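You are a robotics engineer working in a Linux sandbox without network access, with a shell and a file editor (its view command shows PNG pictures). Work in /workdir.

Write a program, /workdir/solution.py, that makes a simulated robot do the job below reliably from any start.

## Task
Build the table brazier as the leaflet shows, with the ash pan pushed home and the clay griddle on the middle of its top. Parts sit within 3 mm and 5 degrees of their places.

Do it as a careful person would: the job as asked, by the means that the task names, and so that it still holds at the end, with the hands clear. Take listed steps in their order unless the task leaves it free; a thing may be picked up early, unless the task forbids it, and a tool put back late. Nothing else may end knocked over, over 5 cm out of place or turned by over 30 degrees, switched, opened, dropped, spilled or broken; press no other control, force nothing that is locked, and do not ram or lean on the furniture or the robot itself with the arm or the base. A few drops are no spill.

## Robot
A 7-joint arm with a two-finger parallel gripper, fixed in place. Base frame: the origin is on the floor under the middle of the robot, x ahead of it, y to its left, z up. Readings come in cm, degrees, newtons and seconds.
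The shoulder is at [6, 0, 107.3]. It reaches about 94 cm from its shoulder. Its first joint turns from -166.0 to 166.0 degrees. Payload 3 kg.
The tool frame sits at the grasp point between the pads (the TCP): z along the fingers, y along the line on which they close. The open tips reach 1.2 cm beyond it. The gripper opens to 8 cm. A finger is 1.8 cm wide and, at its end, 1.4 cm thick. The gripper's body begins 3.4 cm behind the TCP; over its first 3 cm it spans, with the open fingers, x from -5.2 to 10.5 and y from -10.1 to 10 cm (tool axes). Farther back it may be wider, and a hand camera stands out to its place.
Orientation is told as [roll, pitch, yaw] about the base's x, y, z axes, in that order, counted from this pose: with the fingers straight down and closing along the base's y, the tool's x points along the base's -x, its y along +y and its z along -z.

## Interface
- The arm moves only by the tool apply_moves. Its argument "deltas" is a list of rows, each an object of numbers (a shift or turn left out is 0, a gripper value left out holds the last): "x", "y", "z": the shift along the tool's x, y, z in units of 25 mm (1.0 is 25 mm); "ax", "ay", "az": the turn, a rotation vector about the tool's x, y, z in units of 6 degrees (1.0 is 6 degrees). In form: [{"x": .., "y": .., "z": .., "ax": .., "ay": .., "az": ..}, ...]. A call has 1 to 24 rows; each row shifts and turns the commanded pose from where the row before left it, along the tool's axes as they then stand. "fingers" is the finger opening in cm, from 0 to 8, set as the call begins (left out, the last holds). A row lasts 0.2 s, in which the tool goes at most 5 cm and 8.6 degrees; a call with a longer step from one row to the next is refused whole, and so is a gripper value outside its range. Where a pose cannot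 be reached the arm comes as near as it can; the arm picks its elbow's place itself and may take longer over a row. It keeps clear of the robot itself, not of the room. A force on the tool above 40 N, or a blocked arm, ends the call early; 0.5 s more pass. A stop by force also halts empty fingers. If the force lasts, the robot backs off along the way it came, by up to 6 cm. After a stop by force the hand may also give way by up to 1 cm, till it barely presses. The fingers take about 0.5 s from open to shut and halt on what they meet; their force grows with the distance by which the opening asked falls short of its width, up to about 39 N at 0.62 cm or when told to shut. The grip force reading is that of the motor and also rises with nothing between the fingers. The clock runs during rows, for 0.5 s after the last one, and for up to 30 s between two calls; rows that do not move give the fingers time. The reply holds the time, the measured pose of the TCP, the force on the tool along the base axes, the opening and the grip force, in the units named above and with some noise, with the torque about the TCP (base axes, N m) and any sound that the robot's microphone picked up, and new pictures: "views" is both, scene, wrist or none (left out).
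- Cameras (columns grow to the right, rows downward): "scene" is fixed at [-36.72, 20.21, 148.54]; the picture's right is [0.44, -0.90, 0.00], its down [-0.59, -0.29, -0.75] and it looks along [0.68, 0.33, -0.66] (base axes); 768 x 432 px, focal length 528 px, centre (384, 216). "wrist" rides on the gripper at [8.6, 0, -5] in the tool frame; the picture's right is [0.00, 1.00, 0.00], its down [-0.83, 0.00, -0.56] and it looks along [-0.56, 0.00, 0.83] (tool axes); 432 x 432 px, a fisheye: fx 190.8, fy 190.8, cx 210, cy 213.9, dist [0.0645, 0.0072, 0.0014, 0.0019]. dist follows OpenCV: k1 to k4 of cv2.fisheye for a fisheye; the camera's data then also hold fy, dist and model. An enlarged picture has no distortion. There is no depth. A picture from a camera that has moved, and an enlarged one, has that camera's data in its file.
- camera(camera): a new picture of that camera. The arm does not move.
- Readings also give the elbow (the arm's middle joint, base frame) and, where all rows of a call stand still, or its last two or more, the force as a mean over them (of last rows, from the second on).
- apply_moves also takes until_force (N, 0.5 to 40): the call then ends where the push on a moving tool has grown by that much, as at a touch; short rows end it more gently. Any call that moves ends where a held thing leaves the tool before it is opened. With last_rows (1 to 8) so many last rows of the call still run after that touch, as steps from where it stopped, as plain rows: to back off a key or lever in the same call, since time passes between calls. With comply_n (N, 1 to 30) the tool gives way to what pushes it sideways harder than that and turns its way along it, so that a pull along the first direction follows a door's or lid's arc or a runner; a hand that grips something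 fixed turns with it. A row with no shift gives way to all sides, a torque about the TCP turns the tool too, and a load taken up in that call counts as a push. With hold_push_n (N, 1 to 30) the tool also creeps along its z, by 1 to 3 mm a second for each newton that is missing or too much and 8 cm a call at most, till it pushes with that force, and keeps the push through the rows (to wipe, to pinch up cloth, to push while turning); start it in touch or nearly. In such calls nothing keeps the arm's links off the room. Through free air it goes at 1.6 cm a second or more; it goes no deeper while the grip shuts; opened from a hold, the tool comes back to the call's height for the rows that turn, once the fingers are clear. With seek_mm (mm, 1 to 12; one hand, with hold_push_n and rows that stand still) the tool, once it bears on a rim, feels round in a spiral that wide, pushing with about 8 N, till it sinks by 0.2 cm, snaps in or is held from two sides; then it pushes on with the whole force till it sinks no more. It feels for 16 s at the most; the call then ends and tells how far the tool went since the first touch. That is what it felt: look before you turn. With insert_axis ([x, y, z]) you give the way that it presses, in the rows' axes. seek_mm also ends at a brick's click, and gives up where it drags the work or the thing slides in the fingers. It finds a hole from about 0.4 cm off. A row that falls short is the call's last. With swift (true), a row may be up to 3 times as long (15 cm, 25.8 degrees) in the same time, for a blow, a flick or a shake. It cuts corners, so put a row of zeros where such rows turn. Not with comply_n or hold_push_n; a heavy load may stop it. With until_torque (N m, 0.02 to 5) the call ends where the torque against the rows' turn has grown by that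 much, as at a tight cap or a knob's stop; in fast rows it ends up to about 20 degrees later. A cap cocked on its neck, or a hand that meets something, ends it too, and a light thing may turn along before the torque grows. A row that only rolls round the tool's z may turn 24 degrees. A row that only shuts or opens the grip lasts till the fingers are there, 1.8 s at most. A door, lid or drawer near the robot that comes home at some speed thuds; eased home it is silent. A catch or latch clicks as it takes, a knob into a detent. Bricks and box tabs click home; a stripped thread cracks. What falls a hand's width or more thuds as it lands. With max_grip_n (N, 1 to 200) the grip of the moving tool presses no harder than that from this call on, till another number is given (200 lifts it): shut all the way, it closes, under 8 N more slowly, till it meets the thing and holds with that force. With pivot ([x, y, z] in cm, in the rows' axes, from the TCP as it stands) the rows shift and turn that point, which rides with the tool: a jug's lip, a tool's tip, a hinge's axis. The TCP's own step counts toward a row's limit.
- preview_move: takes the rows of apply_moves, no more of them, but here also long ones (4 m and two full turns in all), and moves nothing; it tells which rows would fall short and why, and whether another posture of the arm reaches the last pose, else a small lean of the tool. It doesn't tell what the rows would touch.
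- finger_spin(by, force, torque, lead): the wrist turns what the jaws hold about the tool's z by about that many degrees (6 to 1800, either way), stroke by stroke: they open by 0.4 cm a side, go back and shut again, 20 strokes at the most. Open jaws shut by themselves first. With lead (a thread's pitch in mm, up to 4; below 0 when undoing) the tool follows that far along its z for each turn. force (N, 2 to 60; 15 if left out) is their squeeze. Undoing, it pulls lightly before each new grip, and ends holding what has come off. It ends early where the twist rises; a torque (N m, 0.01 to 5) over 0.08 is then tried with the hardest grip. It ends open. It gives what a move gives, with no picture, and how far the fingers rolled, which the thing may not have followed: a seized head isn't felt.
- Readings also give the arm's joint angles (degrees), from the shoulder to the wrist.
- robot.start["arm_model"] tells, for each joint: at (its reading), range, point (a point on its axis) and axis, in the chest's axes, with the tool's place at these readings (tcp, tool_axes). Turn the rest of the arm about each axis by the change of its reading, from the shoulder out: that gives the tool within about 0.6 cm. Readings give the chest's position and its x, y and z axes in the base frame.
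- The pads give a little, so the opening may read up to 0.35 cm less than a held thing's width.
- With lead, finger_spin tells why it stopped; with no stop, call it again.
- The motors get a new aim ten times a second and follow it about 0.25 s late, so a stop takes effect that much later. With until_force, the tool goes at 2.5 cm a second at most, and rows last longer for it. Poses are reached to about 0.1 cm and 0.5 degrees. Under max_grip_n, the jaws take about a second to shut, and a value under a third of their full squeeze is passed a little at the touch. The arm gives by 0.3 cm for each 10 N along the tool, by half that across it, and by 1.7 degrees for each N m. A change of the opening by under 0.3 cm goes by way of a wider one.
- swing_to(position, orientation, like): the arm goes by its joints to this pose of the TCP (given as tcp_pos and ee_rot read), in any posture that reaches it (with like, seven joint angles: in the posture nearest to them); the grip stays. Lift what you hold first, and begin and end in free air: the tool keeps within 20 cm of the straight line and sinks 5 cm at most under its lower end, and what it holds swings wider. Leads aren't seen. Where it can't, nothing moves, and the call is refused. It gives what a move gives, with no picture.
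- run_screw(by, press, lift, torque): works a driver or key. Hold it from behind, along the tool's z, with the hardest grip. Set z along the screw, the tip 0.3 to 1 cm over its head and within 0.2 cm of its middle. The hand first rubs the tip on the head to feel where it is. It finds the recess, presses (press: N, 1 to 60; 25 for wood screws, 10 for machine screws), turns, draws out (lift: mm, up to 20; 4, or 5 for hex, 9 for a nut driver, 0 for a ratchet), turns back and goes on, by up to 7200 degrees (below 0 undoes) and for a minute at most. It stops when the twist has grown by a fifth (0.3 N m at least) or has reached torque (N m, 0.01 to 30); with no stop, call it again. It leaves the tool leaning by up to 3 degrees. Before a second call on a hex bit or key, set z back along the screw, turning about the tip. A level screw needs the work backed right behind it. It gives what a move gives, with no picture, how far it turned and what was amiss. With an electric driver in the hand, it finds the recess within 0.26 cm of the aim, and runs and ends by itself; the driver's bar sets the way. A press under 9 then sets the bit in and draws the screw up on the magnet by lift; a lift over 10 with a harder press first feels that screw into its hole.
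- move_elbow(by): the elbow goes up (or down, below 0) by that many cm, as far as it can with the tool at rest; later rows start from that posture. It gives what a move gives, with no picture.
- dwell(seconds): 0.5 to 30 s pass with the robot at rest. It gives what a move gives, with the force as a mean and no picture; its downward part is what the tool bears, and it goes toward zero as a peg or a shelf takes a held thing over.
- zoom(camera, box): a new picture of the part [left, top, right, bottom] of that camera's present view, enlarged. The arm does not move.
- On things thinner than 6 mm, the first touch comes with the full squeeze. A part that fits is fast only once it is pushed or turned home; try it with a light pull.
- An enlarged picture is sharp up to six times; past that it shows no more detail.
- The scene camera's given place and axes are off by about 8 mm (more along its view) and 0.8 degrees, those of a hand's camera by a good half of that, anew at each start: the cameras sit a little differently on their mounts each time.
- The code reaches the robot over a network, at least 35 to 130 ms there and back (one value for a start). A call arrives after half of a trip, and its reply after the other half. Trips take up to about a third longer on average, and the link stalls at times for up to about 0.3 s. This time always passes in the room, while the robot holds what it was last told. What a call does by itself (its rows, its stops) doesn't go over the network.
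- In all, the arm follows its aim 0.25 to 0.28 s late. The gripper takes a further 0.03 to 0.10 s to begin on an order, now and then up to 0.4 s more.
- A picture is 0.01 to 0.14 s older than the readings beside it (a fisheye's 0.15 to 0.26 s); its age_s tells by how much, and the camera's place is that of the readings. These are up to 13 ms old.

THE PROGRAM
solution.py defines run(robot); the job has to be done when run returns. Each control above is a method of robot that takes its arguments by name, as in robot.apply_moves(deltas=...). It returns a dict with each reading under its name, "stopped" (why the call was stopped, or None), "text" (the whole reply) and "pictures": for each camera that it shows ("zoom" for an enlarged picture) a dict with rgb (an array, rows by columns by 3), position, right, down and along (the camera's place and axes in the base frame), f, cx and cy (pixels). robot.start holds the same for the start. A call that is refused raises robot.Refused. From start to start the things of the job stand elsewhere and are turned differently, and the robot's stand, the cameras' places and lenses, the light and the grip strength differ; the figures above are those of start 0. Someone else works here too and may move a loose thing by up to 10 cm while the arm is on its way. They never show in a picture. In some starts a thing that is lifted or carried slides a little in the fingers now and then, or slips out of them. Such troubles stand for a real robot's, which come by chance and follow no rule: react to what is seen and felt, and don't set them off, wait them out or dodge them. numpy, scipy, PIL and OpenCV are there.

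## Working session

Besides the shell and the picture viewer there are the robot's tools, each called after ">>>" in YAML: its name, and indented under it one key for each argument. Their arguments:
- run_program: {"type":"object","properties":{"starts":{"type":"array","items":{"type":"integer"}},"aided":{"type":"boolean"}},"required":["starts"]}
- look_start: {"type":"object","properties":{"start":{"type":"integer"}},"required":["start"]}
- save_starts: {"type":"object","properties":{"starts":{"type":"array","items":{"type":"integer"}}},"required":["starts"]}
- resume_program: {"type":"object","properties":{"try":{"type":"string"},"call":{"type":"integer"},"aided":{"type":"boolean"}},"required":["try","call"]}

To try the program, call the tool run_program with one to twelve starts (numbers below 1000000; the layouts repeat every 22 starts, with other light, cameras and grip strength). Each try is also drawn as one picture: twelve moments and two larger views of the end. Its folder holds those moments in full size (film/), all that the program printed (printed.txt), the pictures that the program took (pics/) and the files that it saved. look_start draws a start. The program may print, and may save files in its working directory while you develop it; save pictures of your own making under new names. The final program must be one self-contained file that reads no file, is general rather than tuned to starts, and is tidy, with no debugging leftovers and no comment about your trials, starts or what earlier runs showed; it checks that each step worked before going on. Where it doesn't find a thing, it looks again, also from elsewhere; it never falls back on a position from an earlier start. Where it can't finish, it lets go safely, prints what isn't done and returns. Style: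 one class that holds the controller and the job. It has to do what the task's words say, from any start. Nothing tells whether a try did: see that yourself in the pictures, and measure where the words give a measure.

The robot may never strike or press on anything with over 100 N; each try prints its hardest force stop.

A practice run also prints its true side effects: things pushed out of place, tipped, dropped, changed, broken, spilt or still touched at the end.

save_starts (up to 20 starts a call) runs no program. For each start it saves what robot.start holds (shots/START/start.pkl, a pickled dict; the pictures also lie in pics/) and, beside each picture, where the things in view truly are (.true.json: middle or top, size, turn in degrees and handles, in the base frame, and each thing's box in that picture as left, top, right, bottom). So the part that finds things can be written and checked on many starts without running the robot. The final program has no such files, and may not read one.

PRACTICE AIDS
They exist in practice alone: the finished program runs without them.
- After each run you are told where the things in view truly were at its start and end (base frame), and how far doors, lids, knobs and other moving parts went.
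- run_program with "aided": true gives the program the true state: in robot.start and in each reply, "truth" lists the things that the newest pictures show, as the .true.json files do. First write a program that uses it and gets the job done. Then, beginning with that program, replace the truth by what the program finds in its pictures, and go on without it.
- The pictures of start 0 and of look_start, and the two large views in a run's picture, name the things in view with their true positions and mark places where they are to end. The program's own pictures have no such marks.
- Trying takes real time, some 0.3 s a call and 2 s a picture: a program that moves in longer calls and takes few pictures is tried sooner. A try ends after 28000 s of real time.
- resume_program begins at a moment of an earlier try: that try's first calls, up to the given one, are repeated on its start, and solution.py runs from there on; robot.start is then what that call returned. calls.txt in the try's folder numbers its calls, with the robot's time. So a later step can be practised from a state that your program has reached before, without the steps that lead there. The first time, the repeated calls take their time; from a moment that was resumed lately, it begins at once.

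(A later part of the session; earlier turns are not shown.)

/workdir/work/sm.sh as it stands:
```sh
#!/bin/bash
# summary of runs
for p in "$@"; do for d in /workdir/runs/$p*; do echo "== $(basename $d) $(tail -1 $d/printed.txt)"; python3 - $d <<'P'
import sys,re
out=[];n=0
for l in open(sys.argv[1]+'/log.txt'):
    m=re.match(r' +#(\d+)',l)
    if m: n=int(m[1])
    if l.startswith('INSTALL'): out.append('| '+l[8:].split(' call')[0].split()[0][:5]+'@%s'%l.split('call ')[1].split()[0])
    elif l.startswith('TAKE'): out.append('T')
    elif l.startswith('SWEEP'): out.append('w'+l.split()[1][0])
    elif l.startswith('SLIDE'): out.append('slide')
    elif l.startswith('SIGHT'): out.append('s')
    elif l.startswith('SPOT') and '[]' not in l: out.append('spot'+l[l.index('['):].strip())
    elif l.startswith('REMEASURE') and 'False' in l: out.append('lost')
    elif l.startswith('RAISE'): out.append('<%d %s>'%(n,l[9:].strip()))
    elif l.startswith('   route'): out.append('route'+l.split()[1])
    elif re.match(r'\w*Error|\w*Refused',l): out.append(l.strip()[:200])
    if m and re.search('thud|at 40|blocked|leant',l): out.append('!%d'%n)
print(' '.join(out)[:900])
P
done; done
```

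>>> run_program:
  starts: [605,606,607,608,609,610,611,612,613,614,615,616]

```text
start 605: the program ran to its end; ended at 636 s after 306 calls; force stops 0; side effects: none; picture: runs/088_start605/film.png
truly, at the start (base frame, cm): pierced wall middle [52.1, 34.1, 79.3], turned -3.0 degrees; handle wall middle [52.3, 37.4, 79.3], turned -3.0 degrees; handle wall middle [53.1, 56.4, 75.5], turned 153.0 degrees; draught wall middle [51.9, 30.8, 79.3], turned -3.0 degrees; ash pan middle [68.2, 36.7, 75.7], turned 169.0 degrees; fire grate middle [70.0, 58.6, 75.5], turned 15.0 degrees; pot frame middle [13.2, 56.8, 75.0], turned -5.0 degrees; clay griddle middle [9.9, 35.7, 75.5], turned -25.0 degrees; brazier base middle [33.5, 44.1, 79.9], turned 0.0 degrees; wall rack middle [52.3, 36.9, 75.1], turned -3.0 degrees
truly, at the end (base frame, cm): handle wall middle [40.4, 45.6, 80.3], turned -90.0 degrees; handle wall middle [26.8, 45.6, 80.3], turned 90.0 degrees; draught wall middle [33.6, 39.0, 80.3], turned 0.0 degrees; ash pan middle [33.7, 43.5, 77.5], turned 0.0 degrees; fire grate middle [33.5, 45.7, 81.1], turned 0.0 degrees; pot frame middle [33.5, 45.6, 85.9], turned 0.0 degrees; clay griddle middle [33.3, 45.6, 88.5], turned 1.0 degrees; brazier base middle [33.6, 44.2, 79.9], turned 0.0 degrees; wall rack middle [52.3, 36.9, 75.1], turned -3.0 degrees; brazier leaflet middle [36.5, 75.4, 87.3], turned 0.0 degrees
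calls 306 t 635.7 real 972 cpu 116

start 606: the program ran to its end; ended at 592 s after 294 calls; force stops 0; side effects: none; picture: runs/088_start606/film.png
truly, at the start (base frame, cm): pierced wall middle [42.0, 34.8, 79.3], turned 4.0 degrees; handle wall middle [41.6, 54.6, 75.5], turned -169.0 degrees; handle wall middle [41.5, 42.6, 79.3], turned 4.0 degrees; draught wall middle [42.2, 31.5, 79.3], turned 4.0 degrees; ash pan middle [58.8, 38.5, 75.7], turned -25.0 degrees; fire grate middle [58.0, 60.4, 75.5], turned 84.0 degrees; pot frame middle [0.0, 56.8, 75.0], turned -5.0 degrees; clay griddle middle [2.5, 34.5, 75.5], turned 110.0 degrees; wall rack middle [41.8, 37.6, 75.1], turned 4.0 degrees; brazier base middle [23.5, 44.1, 79.9], turned 0.0 degrees
truly, at the end (base frame, cm): handle wall middle [16.7, 45.4, 80.3], turned 90.0 degrees; pot frame middle [23.6, 45.4, 85.9], turned 0.0 degrees; clay griddle middle [23.5, 45.5, 88.5], turned -179.0 degrees; brazier base middle [23.5, 44.1, 79.9], turned 0.0 degrees; wall rack middle [41.8, 37.5, 75.1], turned 4.0 degrees; brazier leaflet middle [25.3, 76.0, 87.3], turned -1.0 degrees
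calls 294 t 591.4 real 910 cpu 112

start 607: the program ran to its end; ended at 562 s after 289 calls; force stops 0; side effects: none; picture: runs/088_start607/film.png
truly, at the start (base frame, cm): pierced wall middle [48.6, 39.4, 79.3], turned -3.0 degrees; handle wall middle [48.8, 42.6, 79.3], turned -3.0 degrees; handle wall middle [49.0, 47.2, 79.3], turned -3.0 degrees; draught wall middle [48.5, 36.1, 79.3], turned -3.0 degrees; ash pan middle [64.9, 47.0, 75.7], turned -8.0 degrees; fire grate middle [48.1, 60.4, 75.5], turned 82.0 degrees; pot frame middle [6.0, 62.5, 75.0], turned 0.0 degrees; clay griddle middle [8.0, 44.0, 75.5], turned 20.0 degrees; brazier base middle [28.5, 49.1, 79.9], turned 0.0 degrees; wall rack middle [48.8, 42.2, 75.1], turned -3.0 degrees
truly, at the end (base frame, cm): handle wall middle [35.3, 50.4, 80.3], turned -90.0 degrees; handle wall middle [21.8, 50.6, 80.3], turned 90.0 degrees; draught wall middle [28.5, 44.0, 80.3], turned 0.0 degrees; ash pan middle [28.6, 48.3, 77.5], turned 0.0 degrees; fire grate middle [28.5, 50.5, 81.1], turned 0.0 degrees; pot frame middle [28.6, 50.5, 85.9], turned 0.0 degrees; clay griddle middle [28.7, 50.5, 88.5], turned 1.0 degrees; brazier base middle [28.5, 49.2, 79.9], turned 0.0 degrees; brazier leaflet middle [31.5, 80.4, 87.3], turned 0.0 degrees; wall rack middle [48.7, 42.8, 75.1], turned -2.0 degrees
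calls 289 t 562.4 real 991 cpu 125

start 608: the program ran to its end; ended at 696 s after 331 calls; force stops 0; side effects: none; picture: runs/088_start608/film.png
truly, at the start (base frame, cm): pierced wall middle [56.9, 37.1, 79.3], turned -6.0 degrees; handle wall middle [57.2, 40.3, 79.3], turned -6.0 degrees; handle wall middle [40.7, 58.7, 75.5], turned -179.0 degrees; draught wall middle [56.6, 33.7, 79.3], turned -6.0 degrees; ash pan middle [72.3, 37.3, 75.7], turned 177.0 degrees; fire grate middle [60.1, 57.7, 75.5], turned 2.0 degrees; pot frame middle [11.0, 57.5, 75.0], turned 0.0 degrees; clay griddle middle [13.0, 39.0, 75.5], turned 20.0 degrees
truly, at the end (base frame, cm): pierced wall middle [33.5, 52.1, 80.3], turned 0.0 degrees; handle wall middle [40.2, 45.5, 80.3], turned -90.0 degrees; handle wall middle [26.8, 45.6, 80.3], turned 90.0 degrees; draught wall middle [33.5, 39.0, 80.3], turned 0.0 degrees; ash pan middle [33.5, 43.5, 77.5], turned 0.0 degrees; fire grate middle [33.4, 45.6, 81.1], turned 0.0 degrees; pot frame middle [33.5, 45.6, 85.9], turned 0.0 degrees; clay griddle middle [33.6, 45.6, 88.5], turned 0.0 degrees; brazier base middle [33.5, 44.2, 79.9], turned 0.0 degrees; brazier leaflet middle [36.5, 75.4, 87.3], turned 0.0 degrees; wall rack middle [57.2, 39.8, 75.1], turned -5.0 degrees
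calls 331 t 696.4 real 1032 cpu 128

start 609: the program ran to its end; ended at 978 s after 429 calls; force stops 0; side effects: none; picture: runs/088_start609/film.png
truly, at the start (base frame, cm): pierced wall middle [58.3, 7.0, 79.3], turned -52.0 degrees; handle wall middle [60.9, 9.0, 79.3], turned -52.0 degrees; handle wall middle [76.1, 12.4, 75.5], turned -45.0 degrees; draught wall middle [55.7, 5.0, 79.3], turned -52.0 degrees; ash pan middle [72.2, -6.4, 75.7], turned -41.0 degrees; fire grate middle [91.9, 16.8, 75.5], turned -114.0 degrees; pot frame middle [44.9, 50.6, 75.0], turned -45.0 degrees; clay griddle middle [33.3, 35.6, 75.5], turned -25.0 degrees; brazier base middle [51.4, 25.2, 79.9], turned -45.0 degrees; wall rack middle [60.5, 8.8, 75.1], turned -52.0 degrees
truly, at the end (base frame, cm): pierced wall middle [57.0, 30.7, 80.3], turned -45.0 degrees; handle wall middle [57.0, 21.3, 80.3], turned -135.0 degrees; handle wall middle [47.5, 30.9, 80.3], turned 45.0 degrees; draught wall middle [47.6, 21.4, 80.3], turned -45.0 degrees; ash pan middle [50.8, 24.5, 77.5], turned -46.0 degrees; fire grate middle [52.4, 26.2, 81.1], turned -45.0 degrees; pot frame middle [52.2, 29.2, 85.9], turned -46.0 degrees; clay griddle middle [33.3, 35.6, 75.5], turned -25.0 degrees; wall rack middle [60.5, 8.7, 75.1], turned -52.0 degrees; brazier base middle [51.3, 25.2, 79.9], turned -45.0 degrees
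Not done: pot frame, griddle
calls 429 t 978.0 real 1337 cpu 257

start 610: the program ran to its end; ended at 528 s after 277 calls; force stops 0; side effects: none; picture: runs/088_start610/film.png
truly, at the start (base frame, cm): pierced wall middle [58.9, 5.3, 79.3], turned -35.0 degrees; handle wall middle [60.8, 7.9, 79.3], turned -35.0 degrees; handle wall middle [70.1, 20.1, 75.5], turned -99.0 degrees; draught wall middle [57.0, 2.5, 79.3], turned -35.0 degrees; ash pan middle [72.1, -3.8, 75.7], turned -39.0 degrees; fire grate middle [87.5, 13.4, 75.5], turned -68.0 degrees; pot frame middle [42.8, 52.2, 75.0], turned -44.0 degrees; clay griddle middle [29.5, 34.3, 75.5], turned 22.0 degrees; wall rack middle [60.5, 7.6, 75.1], turned -35.0 degrees
truly, at the end (base frame, cm): handle wall middle [47.6, 30.9, 80.3], turned 45.0 degrees; draught wall middle [47.8, 21.5, 80.3], turned -45.0 degrees; ash pan middle [50.8, 24.8, 77.5], turned -45.0 degrees; fire grate middle [52.4, 26.2, 81.1], turned -45.0 degrees; pot frame middle [52.4, 26.1, 85.9], turned -45.0 degrees; clay griddle middle [52.4, 26.1, 88.5], turned -46.0 degrees; brazier base middle [51.4, 25.2, 79.9], turned -45.0 degrees; wall rack middle [60.5, 7.5, 75.1], turned -35.0 degrees; brazier leaflet middle [75.6, 45.2, 87.3], turned -45.0 degrees
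calls 277 t 528.4 real 839 cpu 102

start 611: the program ran to its end; ended at 628 s after 303 calls; force stops 0; side effects: none; picture: runs/088_start611/film.png
truly, at the start (base frame, cm): pierced wall middle [47.7, 42.0, 79.3], turned -8.0 degrees; handle wall middle [48.2, 45.2, 79.3], turned -8.0 degrees; handle wall middle [42.0, 58.6, 75.5], turned -98.0 degrees; draught wall middle [47.3, 38.7, 79.3], turned -8.0 degrees; ash pan middle [65.6, 45.0, 75.7], turned 7.0 degrees; fire grate middle [61.9, 68.2, 75.5], turned 96.0 degrees; pot frame middle [1.7, 63.0, 75.0], turned -4.0 degrees; clay griddle middle [5.6, 43.0, 75.5], turned -88.0 degrees; wall rack middle [48.1, 44.7, 75.1], turned -8.0 degrees; brazier base middle [28.5, 49.1, 79.9], turned 0.0 degrees
truly, at the end (base frame, cm): handle wall middle [35.3, 50.4, 80.3], turned -90.0 degrees; handle wall middle [21.7, 50.6, 80.3], turned 90.0 degrees; draught wall middle [28.6, 44.0, 80.3], turned 0.0 degrees; ash pan middle [28.5, 48.4, 77.5], turned 0.0 degrees; pot frame middle [28.5, 50.5, 85.9], turned 0.0 degrees; clay griddle middle [28.5, 50.5, 88.5], turned -179.0 degrees; brazier base middle [28.5, 49.1, 79.9], turned 0.0 degrees; wall rack middle [48.1, 44.6, 75.1], turned -8.0 degrees; brazier leaflet middle [31.5, 80.4, 87.3], turned 0.0 degrees
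calls 303 t 628.0 real 998 cpu 137

start 612: the program ran to its end; ended at 700 s after 354 calls; force stops 0; side effects: none; picture: runs/088_start612/film.png
truly, at the start (base frame, cm): pierced wall middle [52.9, 48.4, 79.3], turned 0.0 degrees; handle wall middle [52.9, 51.7, 79.3], turned 0.0 degrees; handle wall middle [34.8, 70.0, 75.5], turned -167.0 degrees; draught wall middle [52.8, 45.1, 79.3], turned 0.0 degrees; ash pan middle [70.0, 47.8, 75.7], turned -27.0 degrees; fire grate middle [57.9, 67.5, 75.5], turned -88.0 degrees; pot frame middle [11.0, 67.5, 75.0], turned 0.0 degrees; clay griddle middle [13.0, 49.0, 75.5], turned 20.0 degrees; brazier base middle [33.5, 54.1, 79.9], turned 0.0 degrees; hinge fork middle [-10.7, 47.5, 76.8], turned 0.0 degrees; ring bracket middle [-11.1, 57.6, 75.7], turned 4.0 degrees
truly, at the end (base frame, cm): handle wall middle [40.2, 55.3, 80.3], turned -90.0 degrees; handle wall middle [26.6, 55.4, 80.3], turned 90.0 degrees; draught wall middle [33.4, 48.9, 80.3], turned 0.0 degrees; ash pan middle [33.4, 53.4, 77.5], turned 0.0 degrees; pot frame middle [33.3, 55.5, 85.9], turned 0.0 degrees; clay griddle middle [33.3, 55.4, 88.5], turned 1.0 degrees; brazier base middle [33.4, 54.1, 79.9], turned 0.0 degrees; wall rack middle [52.9, 51.1, 75.1], turned 0.0 degrees; brazier leaflet middle [36.5, 85.4, 87.3], turned 0.0 degrees
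calls 354 t 700.1 real 1012 cpu 128

start 613: the program ran to its end; ended at 529 s after 267 calls; force stops 0; side effects: none; picture: runs/088_start613/film.png
truly, at the start (base frame, cm): pierced wall middle [56.7, 2.4, 79.3], turned -51.0 degrees; handle wall middle [59.2, 4.4, 79.3], turned -51.0 degrees; handle wall middle [67.5, 18.4, 75.5], turned -60.0 degrees; draught wall middle [54.1, 0.3, 79.3], turned -51.0 degrees; ash pan middle [69.0, -8.8, 75.7], turned -43.0 degrees; fire grate middle [82.7, 7.9, 75.5], turned 93.0 degrees; pot frame middle [41.4, 47.0, 75.0], turned -45.0 degrees; clay griddle middle [24.9, 33.0, 75.5], turned -80.0 degrees; brazier base middle [47.8, 21.7, 79.9], turned -45.0 degrees
truly, at the end (base frame, cm): handle wall middle [53.7, 17.9, 80.3], turned -135.0 degrees; handle wall middle [43.9, 27.4, 80.3], turned 45.0 degrees; draught wall middle [44.2, 18.1, 80.3], turned -45.0 degrees; ash pan middle [47.4, 21.2, 77.5], turned -45.0 degrees; fire grate middle [48.8, 22.7, 81.1], turned 135.0 degrees; pot frame middle [48.7, 22.7, 85.9], turned -45.0 degrees; clay griddle middle [48.8, 22.7, 88.5], turned -45.0 degrees; brazier base middle [47.9, 21.7, 79.9], turned -45.0 degrees; wall rack middle [58.9, 4.2, 75.1], turned -51.0 degrees; brazier leaflet middle [72.0, 41.6, 87.3], turned -45.0 degrees
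calls 267 t 529.1 real 838 cpu 98

start 614: the program ran to its end; ended at 794 s after 359 calls; force stops 0; side effects: none; picture: runs/088_start614/film.png
truly, at the start (base frame, cm): pierced wall middle [48.3, 26.9, 79.3], turned -40.0 degrees; handle wall middle [57.8, 36.3, 75.8], turned -34.0 degrees; handle wall middle [45.7, 60.5, 75.5], turned -42.0 degrees; draught wall middle [46.1, 24.3, 79.3], turned -40.0 degrees; ash pan middle [71.6, 23.3, 75.7], turned -63.0 degrees; fire grate middle [80.1, 41.6, 75.5], turned 47.0 degrees; pot frame middle [31.1, 71.1, 75.0], turned -45.0 degrees; clay griddle middle [14.5, 60.7, 75.5], turned 39.0 degrees; brazier base middle [37.2, 46.4, 79.9], turned -45.0 degrees; wall rack middle [50.1, 29.0, 75.1], turned -40.0 degrees; brazier leaflet middle [61.4, 66.4, 87.3], turned -45.0 degrees
truly, at the end (base frame, cm): handle wall middle [33.3, 52.1, 80.3], turned 45.0 degrees; draught wall middle [33.6, 42.7, 80.3], turned -45.0 degrees; ash pan middle [36.8, 45.8, 77.5], turned -45.0 degrees; pot frame middle [38.2, 47.3, 85.9], turned -45.0 degrees; clay griddle middle [38.1, 47.3, 88.5], turned -46.0 degrees; brazier base middle [37.2, 46.4, 79.9], turned -45.0 degrees; brazier leaflet middle [61.4, 66.4, 87.3], turned -45.0 degrees; wall rack middle [50.2, 29.1, 75.1], turned -41.0 degrees
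calls 359 t 793.7 real 1137 cpu 176

start 615: the program ran to its end; ended at 597 s after 302 calls; force stops 0; side effects: none; picture: runs/088_start615/film.png
truly, at the start (base frame, cm): pierced wall middle [46.0, 46.4, 79.3], turned -2.0 degrees; handle wall middle [47.3, 49.5, 79.3], turned 178.0 degrees; handle wall middle [40.7, 65.5, 75.5], turned -77.0 degrees; draught wall middle [45.9, 43.1, 79.3], turned -2.0 degrees; ash pan middle [64.5, 47.9, 75.7], turned -147.0 degrees; fire grate middle [56.0, 66.6, 75.5], turned 85.0 degrees; pot frame middle [6.6, 67.5, 75.0], turned 0.0 degrees; clay griddle middle [6.1, 45.3, 75.5], turned 44.0 degrees; wall rack middle [46.1, 49.2, 75.1], turned -2.0 degrees; brazier base middle [28.5, 54.1, 79.9], turned 0.0 degrees
truly, at the end (base frame, cm): pierced wall middle [28.5, 62.0, 80.3], turned 0.0 degrees; handle wall middle [35.3, 55.6, 80.3], turned -90.0 degrees; draught wall middle [28.5, 49.0, 80.3], turned 0.0 degrees; ash pan middle [28.6, 53.4, 77.5], turned 0.0 degrees; fire grate middle [28.5, 55.5, 81.1], turned 0.0 degrees; pot frame middle [28.6, 55.5, 85.9], turned 0.0 degrees; clay griddle middle [28.5, 55.5, 88.5], turned 1.0 degrees; brazier base middle [28.5, 54.1, 79.9], turned 0.0 degrees; wall rack middle [46.1, 49.2, 75.1], turned -2.0 degrees; brazier leaflet middle [31.5, 85.4, 87.3], turned 0.0 degrees
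calls 302 t 596.7 real 909 cpu 117

start 616: the program ran to its end; ended at 651 s after 312 calls; force stops 0; side effects: none; picture: runs/088_start616/film.png
truly, at the start (base frame, cm): pierced wall middle [43.0, 47.6, 79.3], turned -9.0 degrees; handle wall middle [43.5, 50.8, 79.3], turned -9.0 degrees; handle wall middle [36.1, 67.9, 75.5], turned -96.0 degrees; draught wall middle [42.5, 44.3, 79.3], turned -9.0 degrees; ash pan middle [60.7, 46.4, 75.7], turned -4.0 degrees; fire grate middle [57.2, 72.0, 75.5], turned 166.0 degrees; pot frame middle [1.0, 67.5, 75.0], turned 0.0 degrees; clay griddle middle [2.8, 48.9, 75.5], turned 21.0 degrees; wall rack middle [43.5, 50.3, 75.1], turned -9.0 degrees; brazier base middle [23.5, 54.1, 79.9], turned 0.0 degrees
truly, at the end (base frame, cm): handle wall middle [30.2, 55.4, 80.3], turned -90.0 degrees; handle wall middle [16.7, 55.5, 80.3], turned 90.0 degrees; draught wall middle [23.5, 48.9, 80.3], turned 0.0 degrees; ash pan middle [23.6, 53.4, 77.5], turned 0.0 degrees; fire grate middle [23.4, 55.6, 81.1], turned 180.0 degrees; pot frame middle [23.5, 55.5, 85.9], turned 0.0 degrees; clay griddle middle [23.5, 55.5, 88.5], turned -1.0 degrees; brazier base middle [23.5, 54.1, 79.9], turned 0.0 degrees; wall rack middle [43.5, 50.3, 75.1], turned -9.0 degrees; brazier leaflet middle [26.5, 85.4, 87.3], turned 0.0 degrees
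calls 312 t 651.0 real 1039 cpu 123
```

```bash
cd /workdir/work && ./sm.sh 088 2>&1 | tail -40
```

```text
== 088_start605 calls 306 t 635.7 real 972 cpu 116
| pierc@20 T s wT | handl@48 T s | handl@75 T s s | draug@109 T s wT | ash@147 T s T s s | grate@203 slide T s s | pot@247 T s s | gridd@271 T lost <276 take the griddle is no longer where it was> T s s
== 088_start606 calls 294 t 591.4 real 910 cpu 112
| pierc@20 T s wT | handl@53 T s | handl@81 slide T s s | draug@126 T s | ash@153 T s T s s | grate@211 T s s | pot@237 T s s | gridd@265 T s s
== 088_start607 calls 289 t 562.4 real 991 cpu 125
| pierc@20 T s | handl@46 T s | handl@74 T s wF s wT | draug@122 T s wT | ash@154 T s s | grate@189 T s s | pot@218 T s s | gridd@245 T s <258 travel the griddle slipped out of the fingers> T s s
== 088_start608 calls 331 t 696.4 real 1032 cpu 128
| pierc@21 T s wT | handl@56 T s | handl@87 slide slide slide slide T s s | draug@165 T s wT | ash@195 T s T s s | grate@251 T s s | pot@279 T s s | gridd@308 T s s
== 088_start609 calls 429 t 978.0 real 1337 cpu 257
| pierc@20 T s | handl@50 T s wT | handl@80 T s s | draug@114 T s | ash@140 T s s | grate@175 slide T s s s | pot@234 T s <249 travel the pot frame slipped out of the fingers> spot['pot frame'] spot['pot frame'] spot['pot frame'] <285 choose the pot frame is nowhere to be seen> spot['pot frame'] spot['pot frame'] spot['pot frame'] <321 choose the pot frame is nowhere to be seen> spot['pot frame'] spot['pot frame'] spot['pot frame'] <357 choose the pot frame is nowhere to be seen> spot['pot frame'] spot['pot frame'] spot['pot frame'] <392 choose the pot frame is nowhere to be seen> spot['pot frame'] spot['pot frame'] spot['pot frame'] <428 choose the pot frame is nowhere to be seen>
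== 088_start610 calls 277 t 528.4 real 839 cpu 102
| pierc@20 T s wT | handl@50 T s wT | handl@78 T s s | draug@113 T s | ash@139 T s s | grate@175 slide T s s | pot@222 T s s s | gridd@254 T s s
== 088_start611 calls 303 t 628.0 real 998 cpu 137
| pierc@20 T s <41 glide the pierced wall slipped out of the fingers> | handl@51 T s | handl@80 slide T s route-0.2 s | draug@122 T s | ash@149 T s s | grate@185 slide T s s | pot@234 T s s | gridd@260 T s <273 travel the griddle slipped out of the fingers> T s s
== 088_start612 calls 354 t 700.1 real 1012 cpu 128
| pierc@20 T s | handl@45 T s wF s s wF | handl@117 slide slide T s s wT | draug@187 T s | ash@214 T s s | grate@249 slide slide T s s | pot@305 T s s | gridd@330 T s s
== 088_start613 calls 267 t 529.1 real 838 cpu 98
| pierc@20 T s | handl@47 T s wT | handl@74 T s s wT | draug@108 T s | ash@133 T s s | grate@176 T lost <182 take the grate is no longer where it was> T s s | pot@214 T s s | gridd@241 T s s
== 088_start614 calls 359 t 793.7 real 1137 cpu 176
| pierc@20 T s <44 enter the pierced wall slipped out of the fingers> | handl@54 T s s | handl@89 slide T s s wT | draug@150 T s wT | ash@185 T s s | grate@221 slide lost <226 slide the grate is no longer where it was> T s <244 travel the grate slipped out of the fingers> T s s | pot@277 T s s | gridd@310 T s <323 travel the griddle slipped out of the fingers> T s s
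== 088_start615 calls 302 t 596.7 real 909 cpu 117
| pierc@20 T s wT | handl@53 T route-0.2 s wT | handl@81 slide slide T s route-0.2 s wF s wT | draug@147 T s wT | ash@176 T s s | grate@214 slide T s s | pot@252 T s s | gridd@279 T s s
== 088_start616 calls 312 t 651.0 real 1039 cpu 123
| pierc@20 T s wT | handl@49 T s wT | handl@80 slide T s route-0.2 s | draug@122 T s | ash@150 T s s | grate@187 slide T s <218 travel the grate slipped out of the fingers> T s s | pot@255 T s s | gridd@284 T s s
```

```bash
cd /workdir/work && cat lg.sh; cat sm.sh; ls /workdir; ls -d /workdir/*/088* 2>/dev/null
```

```text
#!/bin/bash
# usage: lg.sh runprefix [from-regex] [lines] [width]; calls are joined with the held pose
cd /workdir/runs/$1*; python3 - "$2" "${3:-80}" "${4:-200}" <<'P'
import sys,re
L=[]
for l in open('log.txt').read().split('\n'):
    if re.match(r'  File|    [a-z~^]| {6,}[~^]',l) or "'views'" in l: continue
    l=re.sub(r'insert_axis.: \[.*?\]','',l); l=re.sub(r'; the commanded pose.*?one| T \[.*?\]| q +(?=$| )| q \[.*?\]|: the force on the tool changed by as.*|apply|\{\}|\'','',l).replace('until_force','uf').replace('the force on the tool changed by as much as asked','F').replace('stopped in row','STOP')
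    if l.startswith('      @') and L: L[-1]=re.sub(r'\(.*?\)','@'+l[8:],L[-1],count=1)
    else: L.append(re.sub(' +',' ',l))
k=next((i for i,l in enumerate(L) if re.search(sys.argv[1],l)),0)
print('\n'.join(l[:int(sys.argv[3])] for l in L[k:k+int(sys.argv[2])]))
P
#!/bin/bash
# summary of runs
for p in "$@"; do for d in /workdir/runs/$p*; do echo "== $(basename $d) $(tail -1 $d/printed.txt)"; python3 - $d <<'P'
import sys,re
out=[];n=0
for l in open(sys.argv[1]+'/log.txt'):
    m=re.match(r' +#(\d+)',l)
    if m: n=int(m[1])
    if l.startswith('INSTALL'): out.append('| '+l[8:].split(' call')[0].split()[0][:5]+'@%s'%l.split('call ')[1].split()[0])
    elif l.startswith('TAKE'): out.append('T')
    elif l.startswith('SWEEP'): out.append('w'+l.split()[1][0])
    elif l.startswith('SLIDE'): out.append('slide')
    elif l.startswith('SIGHT'): out.append('s')
    elif l.startswith('SPOT') and '[]' not in l: out.append('spot'+l[l.index('['):].strip())
    elif l.startswith('REMEASURE') and 'False' in l: out.append('lost')
    elif l.startswith('RAISE'): out.append('<%d %s>'%(n,l[9:].strip()))
    elif l.startswith('   route'): out.append('route'+l.split()[1])
    elif re.match(r'\w*Error|\w*Refused',l): out.append(l.strip()[:200])
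    if m and re.search('thud|at 40|blocked|leant',l): out.append('!%d'%n)
print(' '.join(out)[:900])
P
done; done
pics
runs
shots
solution.py
src
start0
work
/workdir/runs/088_start605
/workdir/runs/088_start606
/workdir/runs/088_start607
/workdir/runs/088_start608
/workdir/runs/088_start609
/workdir/runs/088_start610
/workdir/runs/088_start611
/workdir/runs/088_start612
/workdir/runs/088_start613
/workdir/runs/088_start614
/workdir/runs/088_start615
/workdir/runs/088_start616
```

```bash
cd /workdir/work && ./lg.sh 088_start609 'INSTALL pot' 70 220; ls /workdir/runs/088_start609 | head -150 | tr '\n' ' '
```

```text
INSTALL pot frame call 234 cpu 100
ROUND call 234
 #235 t464.1 8 (-19.93 12.22 13.62 | -0.2 9.7 7.5) F [-0.2, -0.7, 0.5] w 2.98 0.1 
REMEASURE pot frame True (-22.66 11.85 0.02 | 0.0 0.0 90.3) change (-0.02 0.15 -0.01 | 0.0 -0.0 -0.0) d033_re_pot_frame
TAKE pot frame (0.00 6.50 1.65 | 0.0 -0.0 180.0) open 4.16 scoop 0 short 0.0
 #238 t472.1 24 {fingers: 4.16} (-26.79 11.82 9.26 | 0.4 -3.2 -165.0) F [-0.8, 0.8, 0.0] w 4.2 0.0 
 #239 t474.6 10 {fingers: 4.16} (-29.33 11.55 7.89 | -0.1 -0.1 -89.3) F [0.6, 0.0, -0.6] w 4.2 0.1 
 #240 t476.2 move_0 {by: 6.46} (-29.27 11.62 7.85 | -0.2 -0.2 -89.5) F [-0.5, -0.3, 0.1] w 4.2 0.1 
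REMEASURE pot frame True (-22.67 11.84 0.02 | 0.0 -0.0 90.3) change (-0.00 0.01 -0.00 | -0.0 -0.0 -0.1) d034_re_pot_frame
 #243 t479.3 3 {uf: 6} (-29.20 11.72 4.39 | -0.1 -0.1 -89.5) F [0.8, 0.2, -0.2] w 4.2 0.1
 #244 t481.2 7 {uf: 5} (-29.26 11.57 1.48 | -0.1 -0.1 -89.5) F [-0.2, -0.7, -0.1] w 4.2 0.0 
 #245 t482.8 4 {fingers: 0.0} (-29.27 11.58 1.49 | -0.1 -0.1 -89.7) F [0.53, -0.09, 0.01] w 2.58 30.5
 #246 t484.6 6 {uf: 15} @(-22.73 11.87 3.16 | 0.1 0.1 90.2) F [-0.2, 0.5, -4.6] w 2.37 31.3
 #247 t485.7 3 (-29.26 11.63 4.63 | -0.2 -0.1 -89.8) F [-0.25, 0.04, -3.66] w 2.37 30.5
SIGHT pot frame base (0.00 0.00 0.00 | -0.0 0.0 -0.0) item (-22.75 11.84 3.00 | -0.2 0.2 90.1) from grip (0.12 -0.02 -0.04 | -0.3 -0.1 0.1) [0.87/340] d035_sight_pot_frame
 #249 t490.8 17 (-6.51 -0.15 14.66 | -0.2 0.1 -89.8) F [0.3, -0.5, 0.2] w 0.02 24.2 
RAISE in travel the pot frame slipped out of the fingers
PRINT the pot frame slipped out of the fingers
 #250 t492.9 5 {uf: 10, fingers: 1.52} (-6.46 -0.17 18.61 | -0.2 0.1 -89.8) F [-0.2, -0.5, 0.7] w 1.51 0.0
AGAIN call 250
 #251 t498.5 24 (0.65 3.82 22.93 | 4.3 18.5 87.2) F [-0.2, 0.0, 0.5] w 1.51 0.0 
 #252 t499.4 2 (1.03 3.96 23.34 | 0.2 20.5 74.9) F [0.2, 0.3, 0.7] w 1.51 0.0
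 #254 t503.1 11 (-4.14 -0.25 23.27 | 0.1 -5.2 4.8) F [0.4, 1.3, 0.0] w 1.51 0.1 
 #256 t508.3 19 (3.42 -2.38 23.28 | -0.1 -5.0 144.7) F [-1.2, -0.4, 0.6] w 1.51 0.0 
 BASE (0.00 -0.02 -0.01 | 0.0 0.0 0.1) 0.43/3148
 #258 t521.5 10 (-2.69 -9.88 29.52 | 0.3 -10.0 74.9) F [0.4, 0.0, 0.6] w 1.51 0.2 
 #260 t526.4 17 (2.67 0.68 29.28 | -0.0 4.9 -165.1) F [0.2, 0.5, 0.0] w 1.51 0.1 
 #262 t530.5 13 (-0.30 0.60 33.34 | 0.0 15.2 104.7) F [0.4, 0.3, -0.2] w 1.51 0.1 
 BASE (0.01 -0.00 -0.01 | -0.0 -0.0 -0.1) 0.44/6551
REMEASURE griddle True (-20.05 -6.78 0.04 | 0.0 0.0 21.1) change (-0.01 -0.01 -0.00 | -0.0 -0.0 -0.2) d036_re_griddle
REMEASURE rack True (18.18 -6.47 0.05 | -0.0 0.0 -6.9) change (0.10 -0.12 -0.00 | 0.0 0.0 -0.5) d037_re_rack
FOUND d038_again
ROUND call 263
 #264 t547.6 13 (19.69 2.08 22.38 | -0.1 10.3 12.4) F [0.7, -0.9, 0.5] w 1.51 0.2 
 #266 t550.4 7 (27.05 1.58 25.35 | 0.3 -5.1 52.5) F [-0.7, 0.1, -0.7] w 1.51 0.1 
 #268 t553.5 8 (20.85 0.74 23.22 | 0.1 3.3 103.9) F [-0.1, 0.2, -0.3] w 1.51 0.0 
SPOT d039_spot missing [pot frame] 
 base 0.87 (0.00 0.00 0.00 | -0.0 0.0 0.0) 
 leaflet 0.00 (2.92 20.40 0.60 | 60.6 -0.0 0.4) 
 griddle 0.87 (-20.05 -6.78 0.04 | 0.0 0.0 21.1) 
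 rack 0.72 (18.18 -6.47 0.05 | -0.0 0.0 -6.9)
 #270 t558.1 12 (-20.15 2.34 24.48 | 0.0 9.7 96.1) F [0.2, -0.7, 0.7] w 1.51 0.1 
 #272 t561.9 12 (20.92 1.08 18.10 | 0.0 23.0 56.7) F [0.1, -0.9, 0.8] w 1.51 0.1 
 #274 t564.7 7 (34.70 -0.39 22.27 | 0.1 7.5 15.5) F [0.7, -0.2, -0.2] w 1.51 0.1 
 #276 t568.3 10 (21.56 7.96 22.14 | 0.0 0.0 80.5) F [-0.5, 0.2, -0.5] w 1.51 0.1 
SPOT d040_spot missing [pot frame] 
 base 0.87 (0.00 0.00 0.00 | -0.0 0.0 0.0) 
 leaflet 0.00 (2.92 20.40 0.60 | 60.6 -0.0 0.4) 
 griddle 0.87 (-20.05 -6.78 0.04 | 0.0 0.0 21.1) 
 rack 0.72 (18.18 -6.47 0.05 | -0.0 0.0 -6.9)
 #278 t574.1 12 (-20.10 5.57 20.29 | -0.2 -0.1 137.6) F [-0.1, 1.0, 0.0] w 1.51 0.1 
 #280 t578.9 17 (0.85 12.16 19.63 | -0.3 10.1 17.6) F [0.0, 0.5, -0.1] w 1.51 0.1 
 #282 t581.8 7 (15.81 -2.92 19.21 | 0.2 -4.7 -15.5) F [-0.2, 0.0, 0.5] w 1.51 0.1 
 #284 t586.0 14 (37.38 -3.43 20.30 | -0.1 0.0 84.8) F [0.3, 0.5, -0.1] w 1.51 0.1 
SPOT d041_spot missing [pot frame] 
 base 0.87 (0.00 0.00 0.00 | -0.0 0.0 0.0) 
 leaflet 0.00 (2.92 20.40 0.60 | 60.6 -0.0 0.4) 
 griddle 0.87 (-20.05 -6.78 0.04 | 0.0 0.0 21.1) 
 rack 0.72 (18.18 -6.47 0.05 | -0.0 0.0 -6.9)
RAISE in choose the pot frame is nowhere to be seen
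PRINT the pot frame is nowhere to be seen
 #286 t590.3 5 {uf: 10, fingers: 3.01} (37.34 -3.27 24.25 | -0.1 0.0 84.6) F [-0.1, -0.2, 0.5] w 3.0 0.2
AGAIN call 286
 #287 t593.1 11 (1.07 3.91 23.55 | -0.1 20.3 74.9) F [0.2, -0.3, 0.3] w 3.0 0.1 
 #289 t596.8 11 (-3.88 -0.49 23.11 | 0.2 -5.0 4.6) F [-0.1, 0.1, -0.5] w 3.0 0.0 
 #291 t602.0 19 (3.19 -2.41 23.36 | 0.2 -5.1 144.9) F [-0.1, -0.1, 0.2] w 3.0 0.0 
 BASE (-0.00 0.01 -0.01 | 0.0 -0.0 0.1) 0.42/3153
 #293 t614.7 10 (-2.70 -9.85 29.43 | -0.2 -10.3 74.7) F [0.3, -0.3, -0.9] w 3.0 0.1 
 #295 t619.5 17 (2.67 0.59 29.21 | -0.1 4.6 -165.2) F [-0.5, 0.2, -0.2] w 3.0 0.0 
 #297 t623.6 13 (-0.25 0.71 33.69 | -0.1 15.2 104.8) F [-0.4, -0.8, -0.2] w 3.0 0.2 
calls.txt d001_spot.jpg d001_spot.pkl d002_re_pierced_wall.jpg d002_re_pierced_wall.pkl d003_re_pierced_wall.jpg d003_re_pierced_wall.pkl d004_sight_pierced_wall.jpg d004_sight_pierced_wall.pkl d005_re_pierced_wall.jpg d005_re_pierced_wall.pkl d006_re_handle_wall.jpg d006_re_handle_wall.pkl d007_re_handle_wall.jpg d007_re_handle_wall.pkl d008_sight_handle_wall.jpg d008_sight_handle_wall.pkl d009_re_handle_wall.jpg d009_re_handle_wall.pkl d010_re_handle_wall.jpg d010_re_handle_wall.pkl d011_re_handle_wall.jpg d011_re_handle_wall.pkl d012_sight_handle_wall.jpg d012_sight_handle_wall.pkl d013_sight_handle_wall.jpg d013_sight_handle_wall.pkl d014_re_handle_wall.jpg d014_re_handle_wall.pkl d015_re_draught_wall.jpg d015_re_draught_wall.pkl d016_re_draught_wall.jpg d016_re_draught_wall.pkl d017_sight_draught_wall.jpg d017_sight_draught_wall.pkl d018_re_draught_wall.jpg d018_re_draught_wall.pkl d019_re_ash_pan.jpg d019_re_ash_pan.pkl d020_re_ash_pan.jpg d020_re_ash_pan.pkl d021_sight_ash_pan.jpg d021_sight_ash_pan.pkl d022_sight_ash_pan.jpg d022_sight_ash_pan.pkl d023_re_ash_pan.jpg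 d023_re_ash_pan.pkl d024_re_ash_pan.jpg d024_re_ash_pan.pkl d025_re_grate.jpg d025_re_grate.pkl d026_re_grate.jpg d026_re_grate.pkl d027_re_grate.jpg d027_re_grate.pkl d028_re_grate.jpg d028_re_grate.pkl d029_sight_grate.jpg d029_sight_grate.pkl d030_sight_grate.jpg d030_sight_grate.pkl d031_sight_grate.jpg d031_sight_grate.pkl d032_re_grate.jpg d032_re_grate.pkl d033_re_pot_frame.jpg d033_re_pot_frame.pkl d034_re_pot_frame.jpg d034_re_pot_frame.pkl d035_sight_pot_frame.jpg d035_sight_pot_frame.pkl d036_re_griddle.jpg d036_re_griddle.pkl d037_re_rack.jpg d037_re_rack.pkl d038_again.jpg d038_again.pkl d039_spot.jpg d039_spot.pkl d040_spot.jpg d040_spot.pkl d041_spot.jpg d041_spot.pkl d042_re_griddle.jpg d042_re_griddle.pkl d043_re_rack.jpg d043_re_rack.pkl d044_again.jpg d044_again.pkl d045_spot.jpg d045_spot.pkl d046_spot.jpg d046_spot.pkl d047_spot.jpg d047_spot.pkl d048_re_griddle.jpg d048_re_griddle.pkl d049_re_rack.jpg d049_re_rack.pkl d050_again.jpg d050_again.pkl d051_spot.jpg d051_spot.pkl d052_spot.jpg d052_spot.pkl d053_spot.jpg d053_spot.pkl d054_re_griddle.jpg d054_re_griddle.pkl d055_re_rack.jpg d055_re_rack.pkl d056_again.jpg d056_again.pkl d057_spot.jpg d057_spot.pkl d058_spot.jpg d058_spot.pkl d059_spot.jpg d059_spot.pkl d060_re_griddle.jpg d060_re_griddle.pkl d061_re_rack.jpg d061_re_rack.pkl d062_again.jpg d062_again.pkl d063_spot.jpg d063_spot.pkl d064_spot.jpg d064_spot.pkl d065_spot.jpg d065_spot.pkl film film.png log.txt pics printed.txt solution.py state110.pkl state114.pkl state137.pkl state140.pkl state164.pkl state172.pkl state175.pkl state189.pkl state20.pkl state230.pkl state234.pkl state250.pkl state263.pkl 
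```

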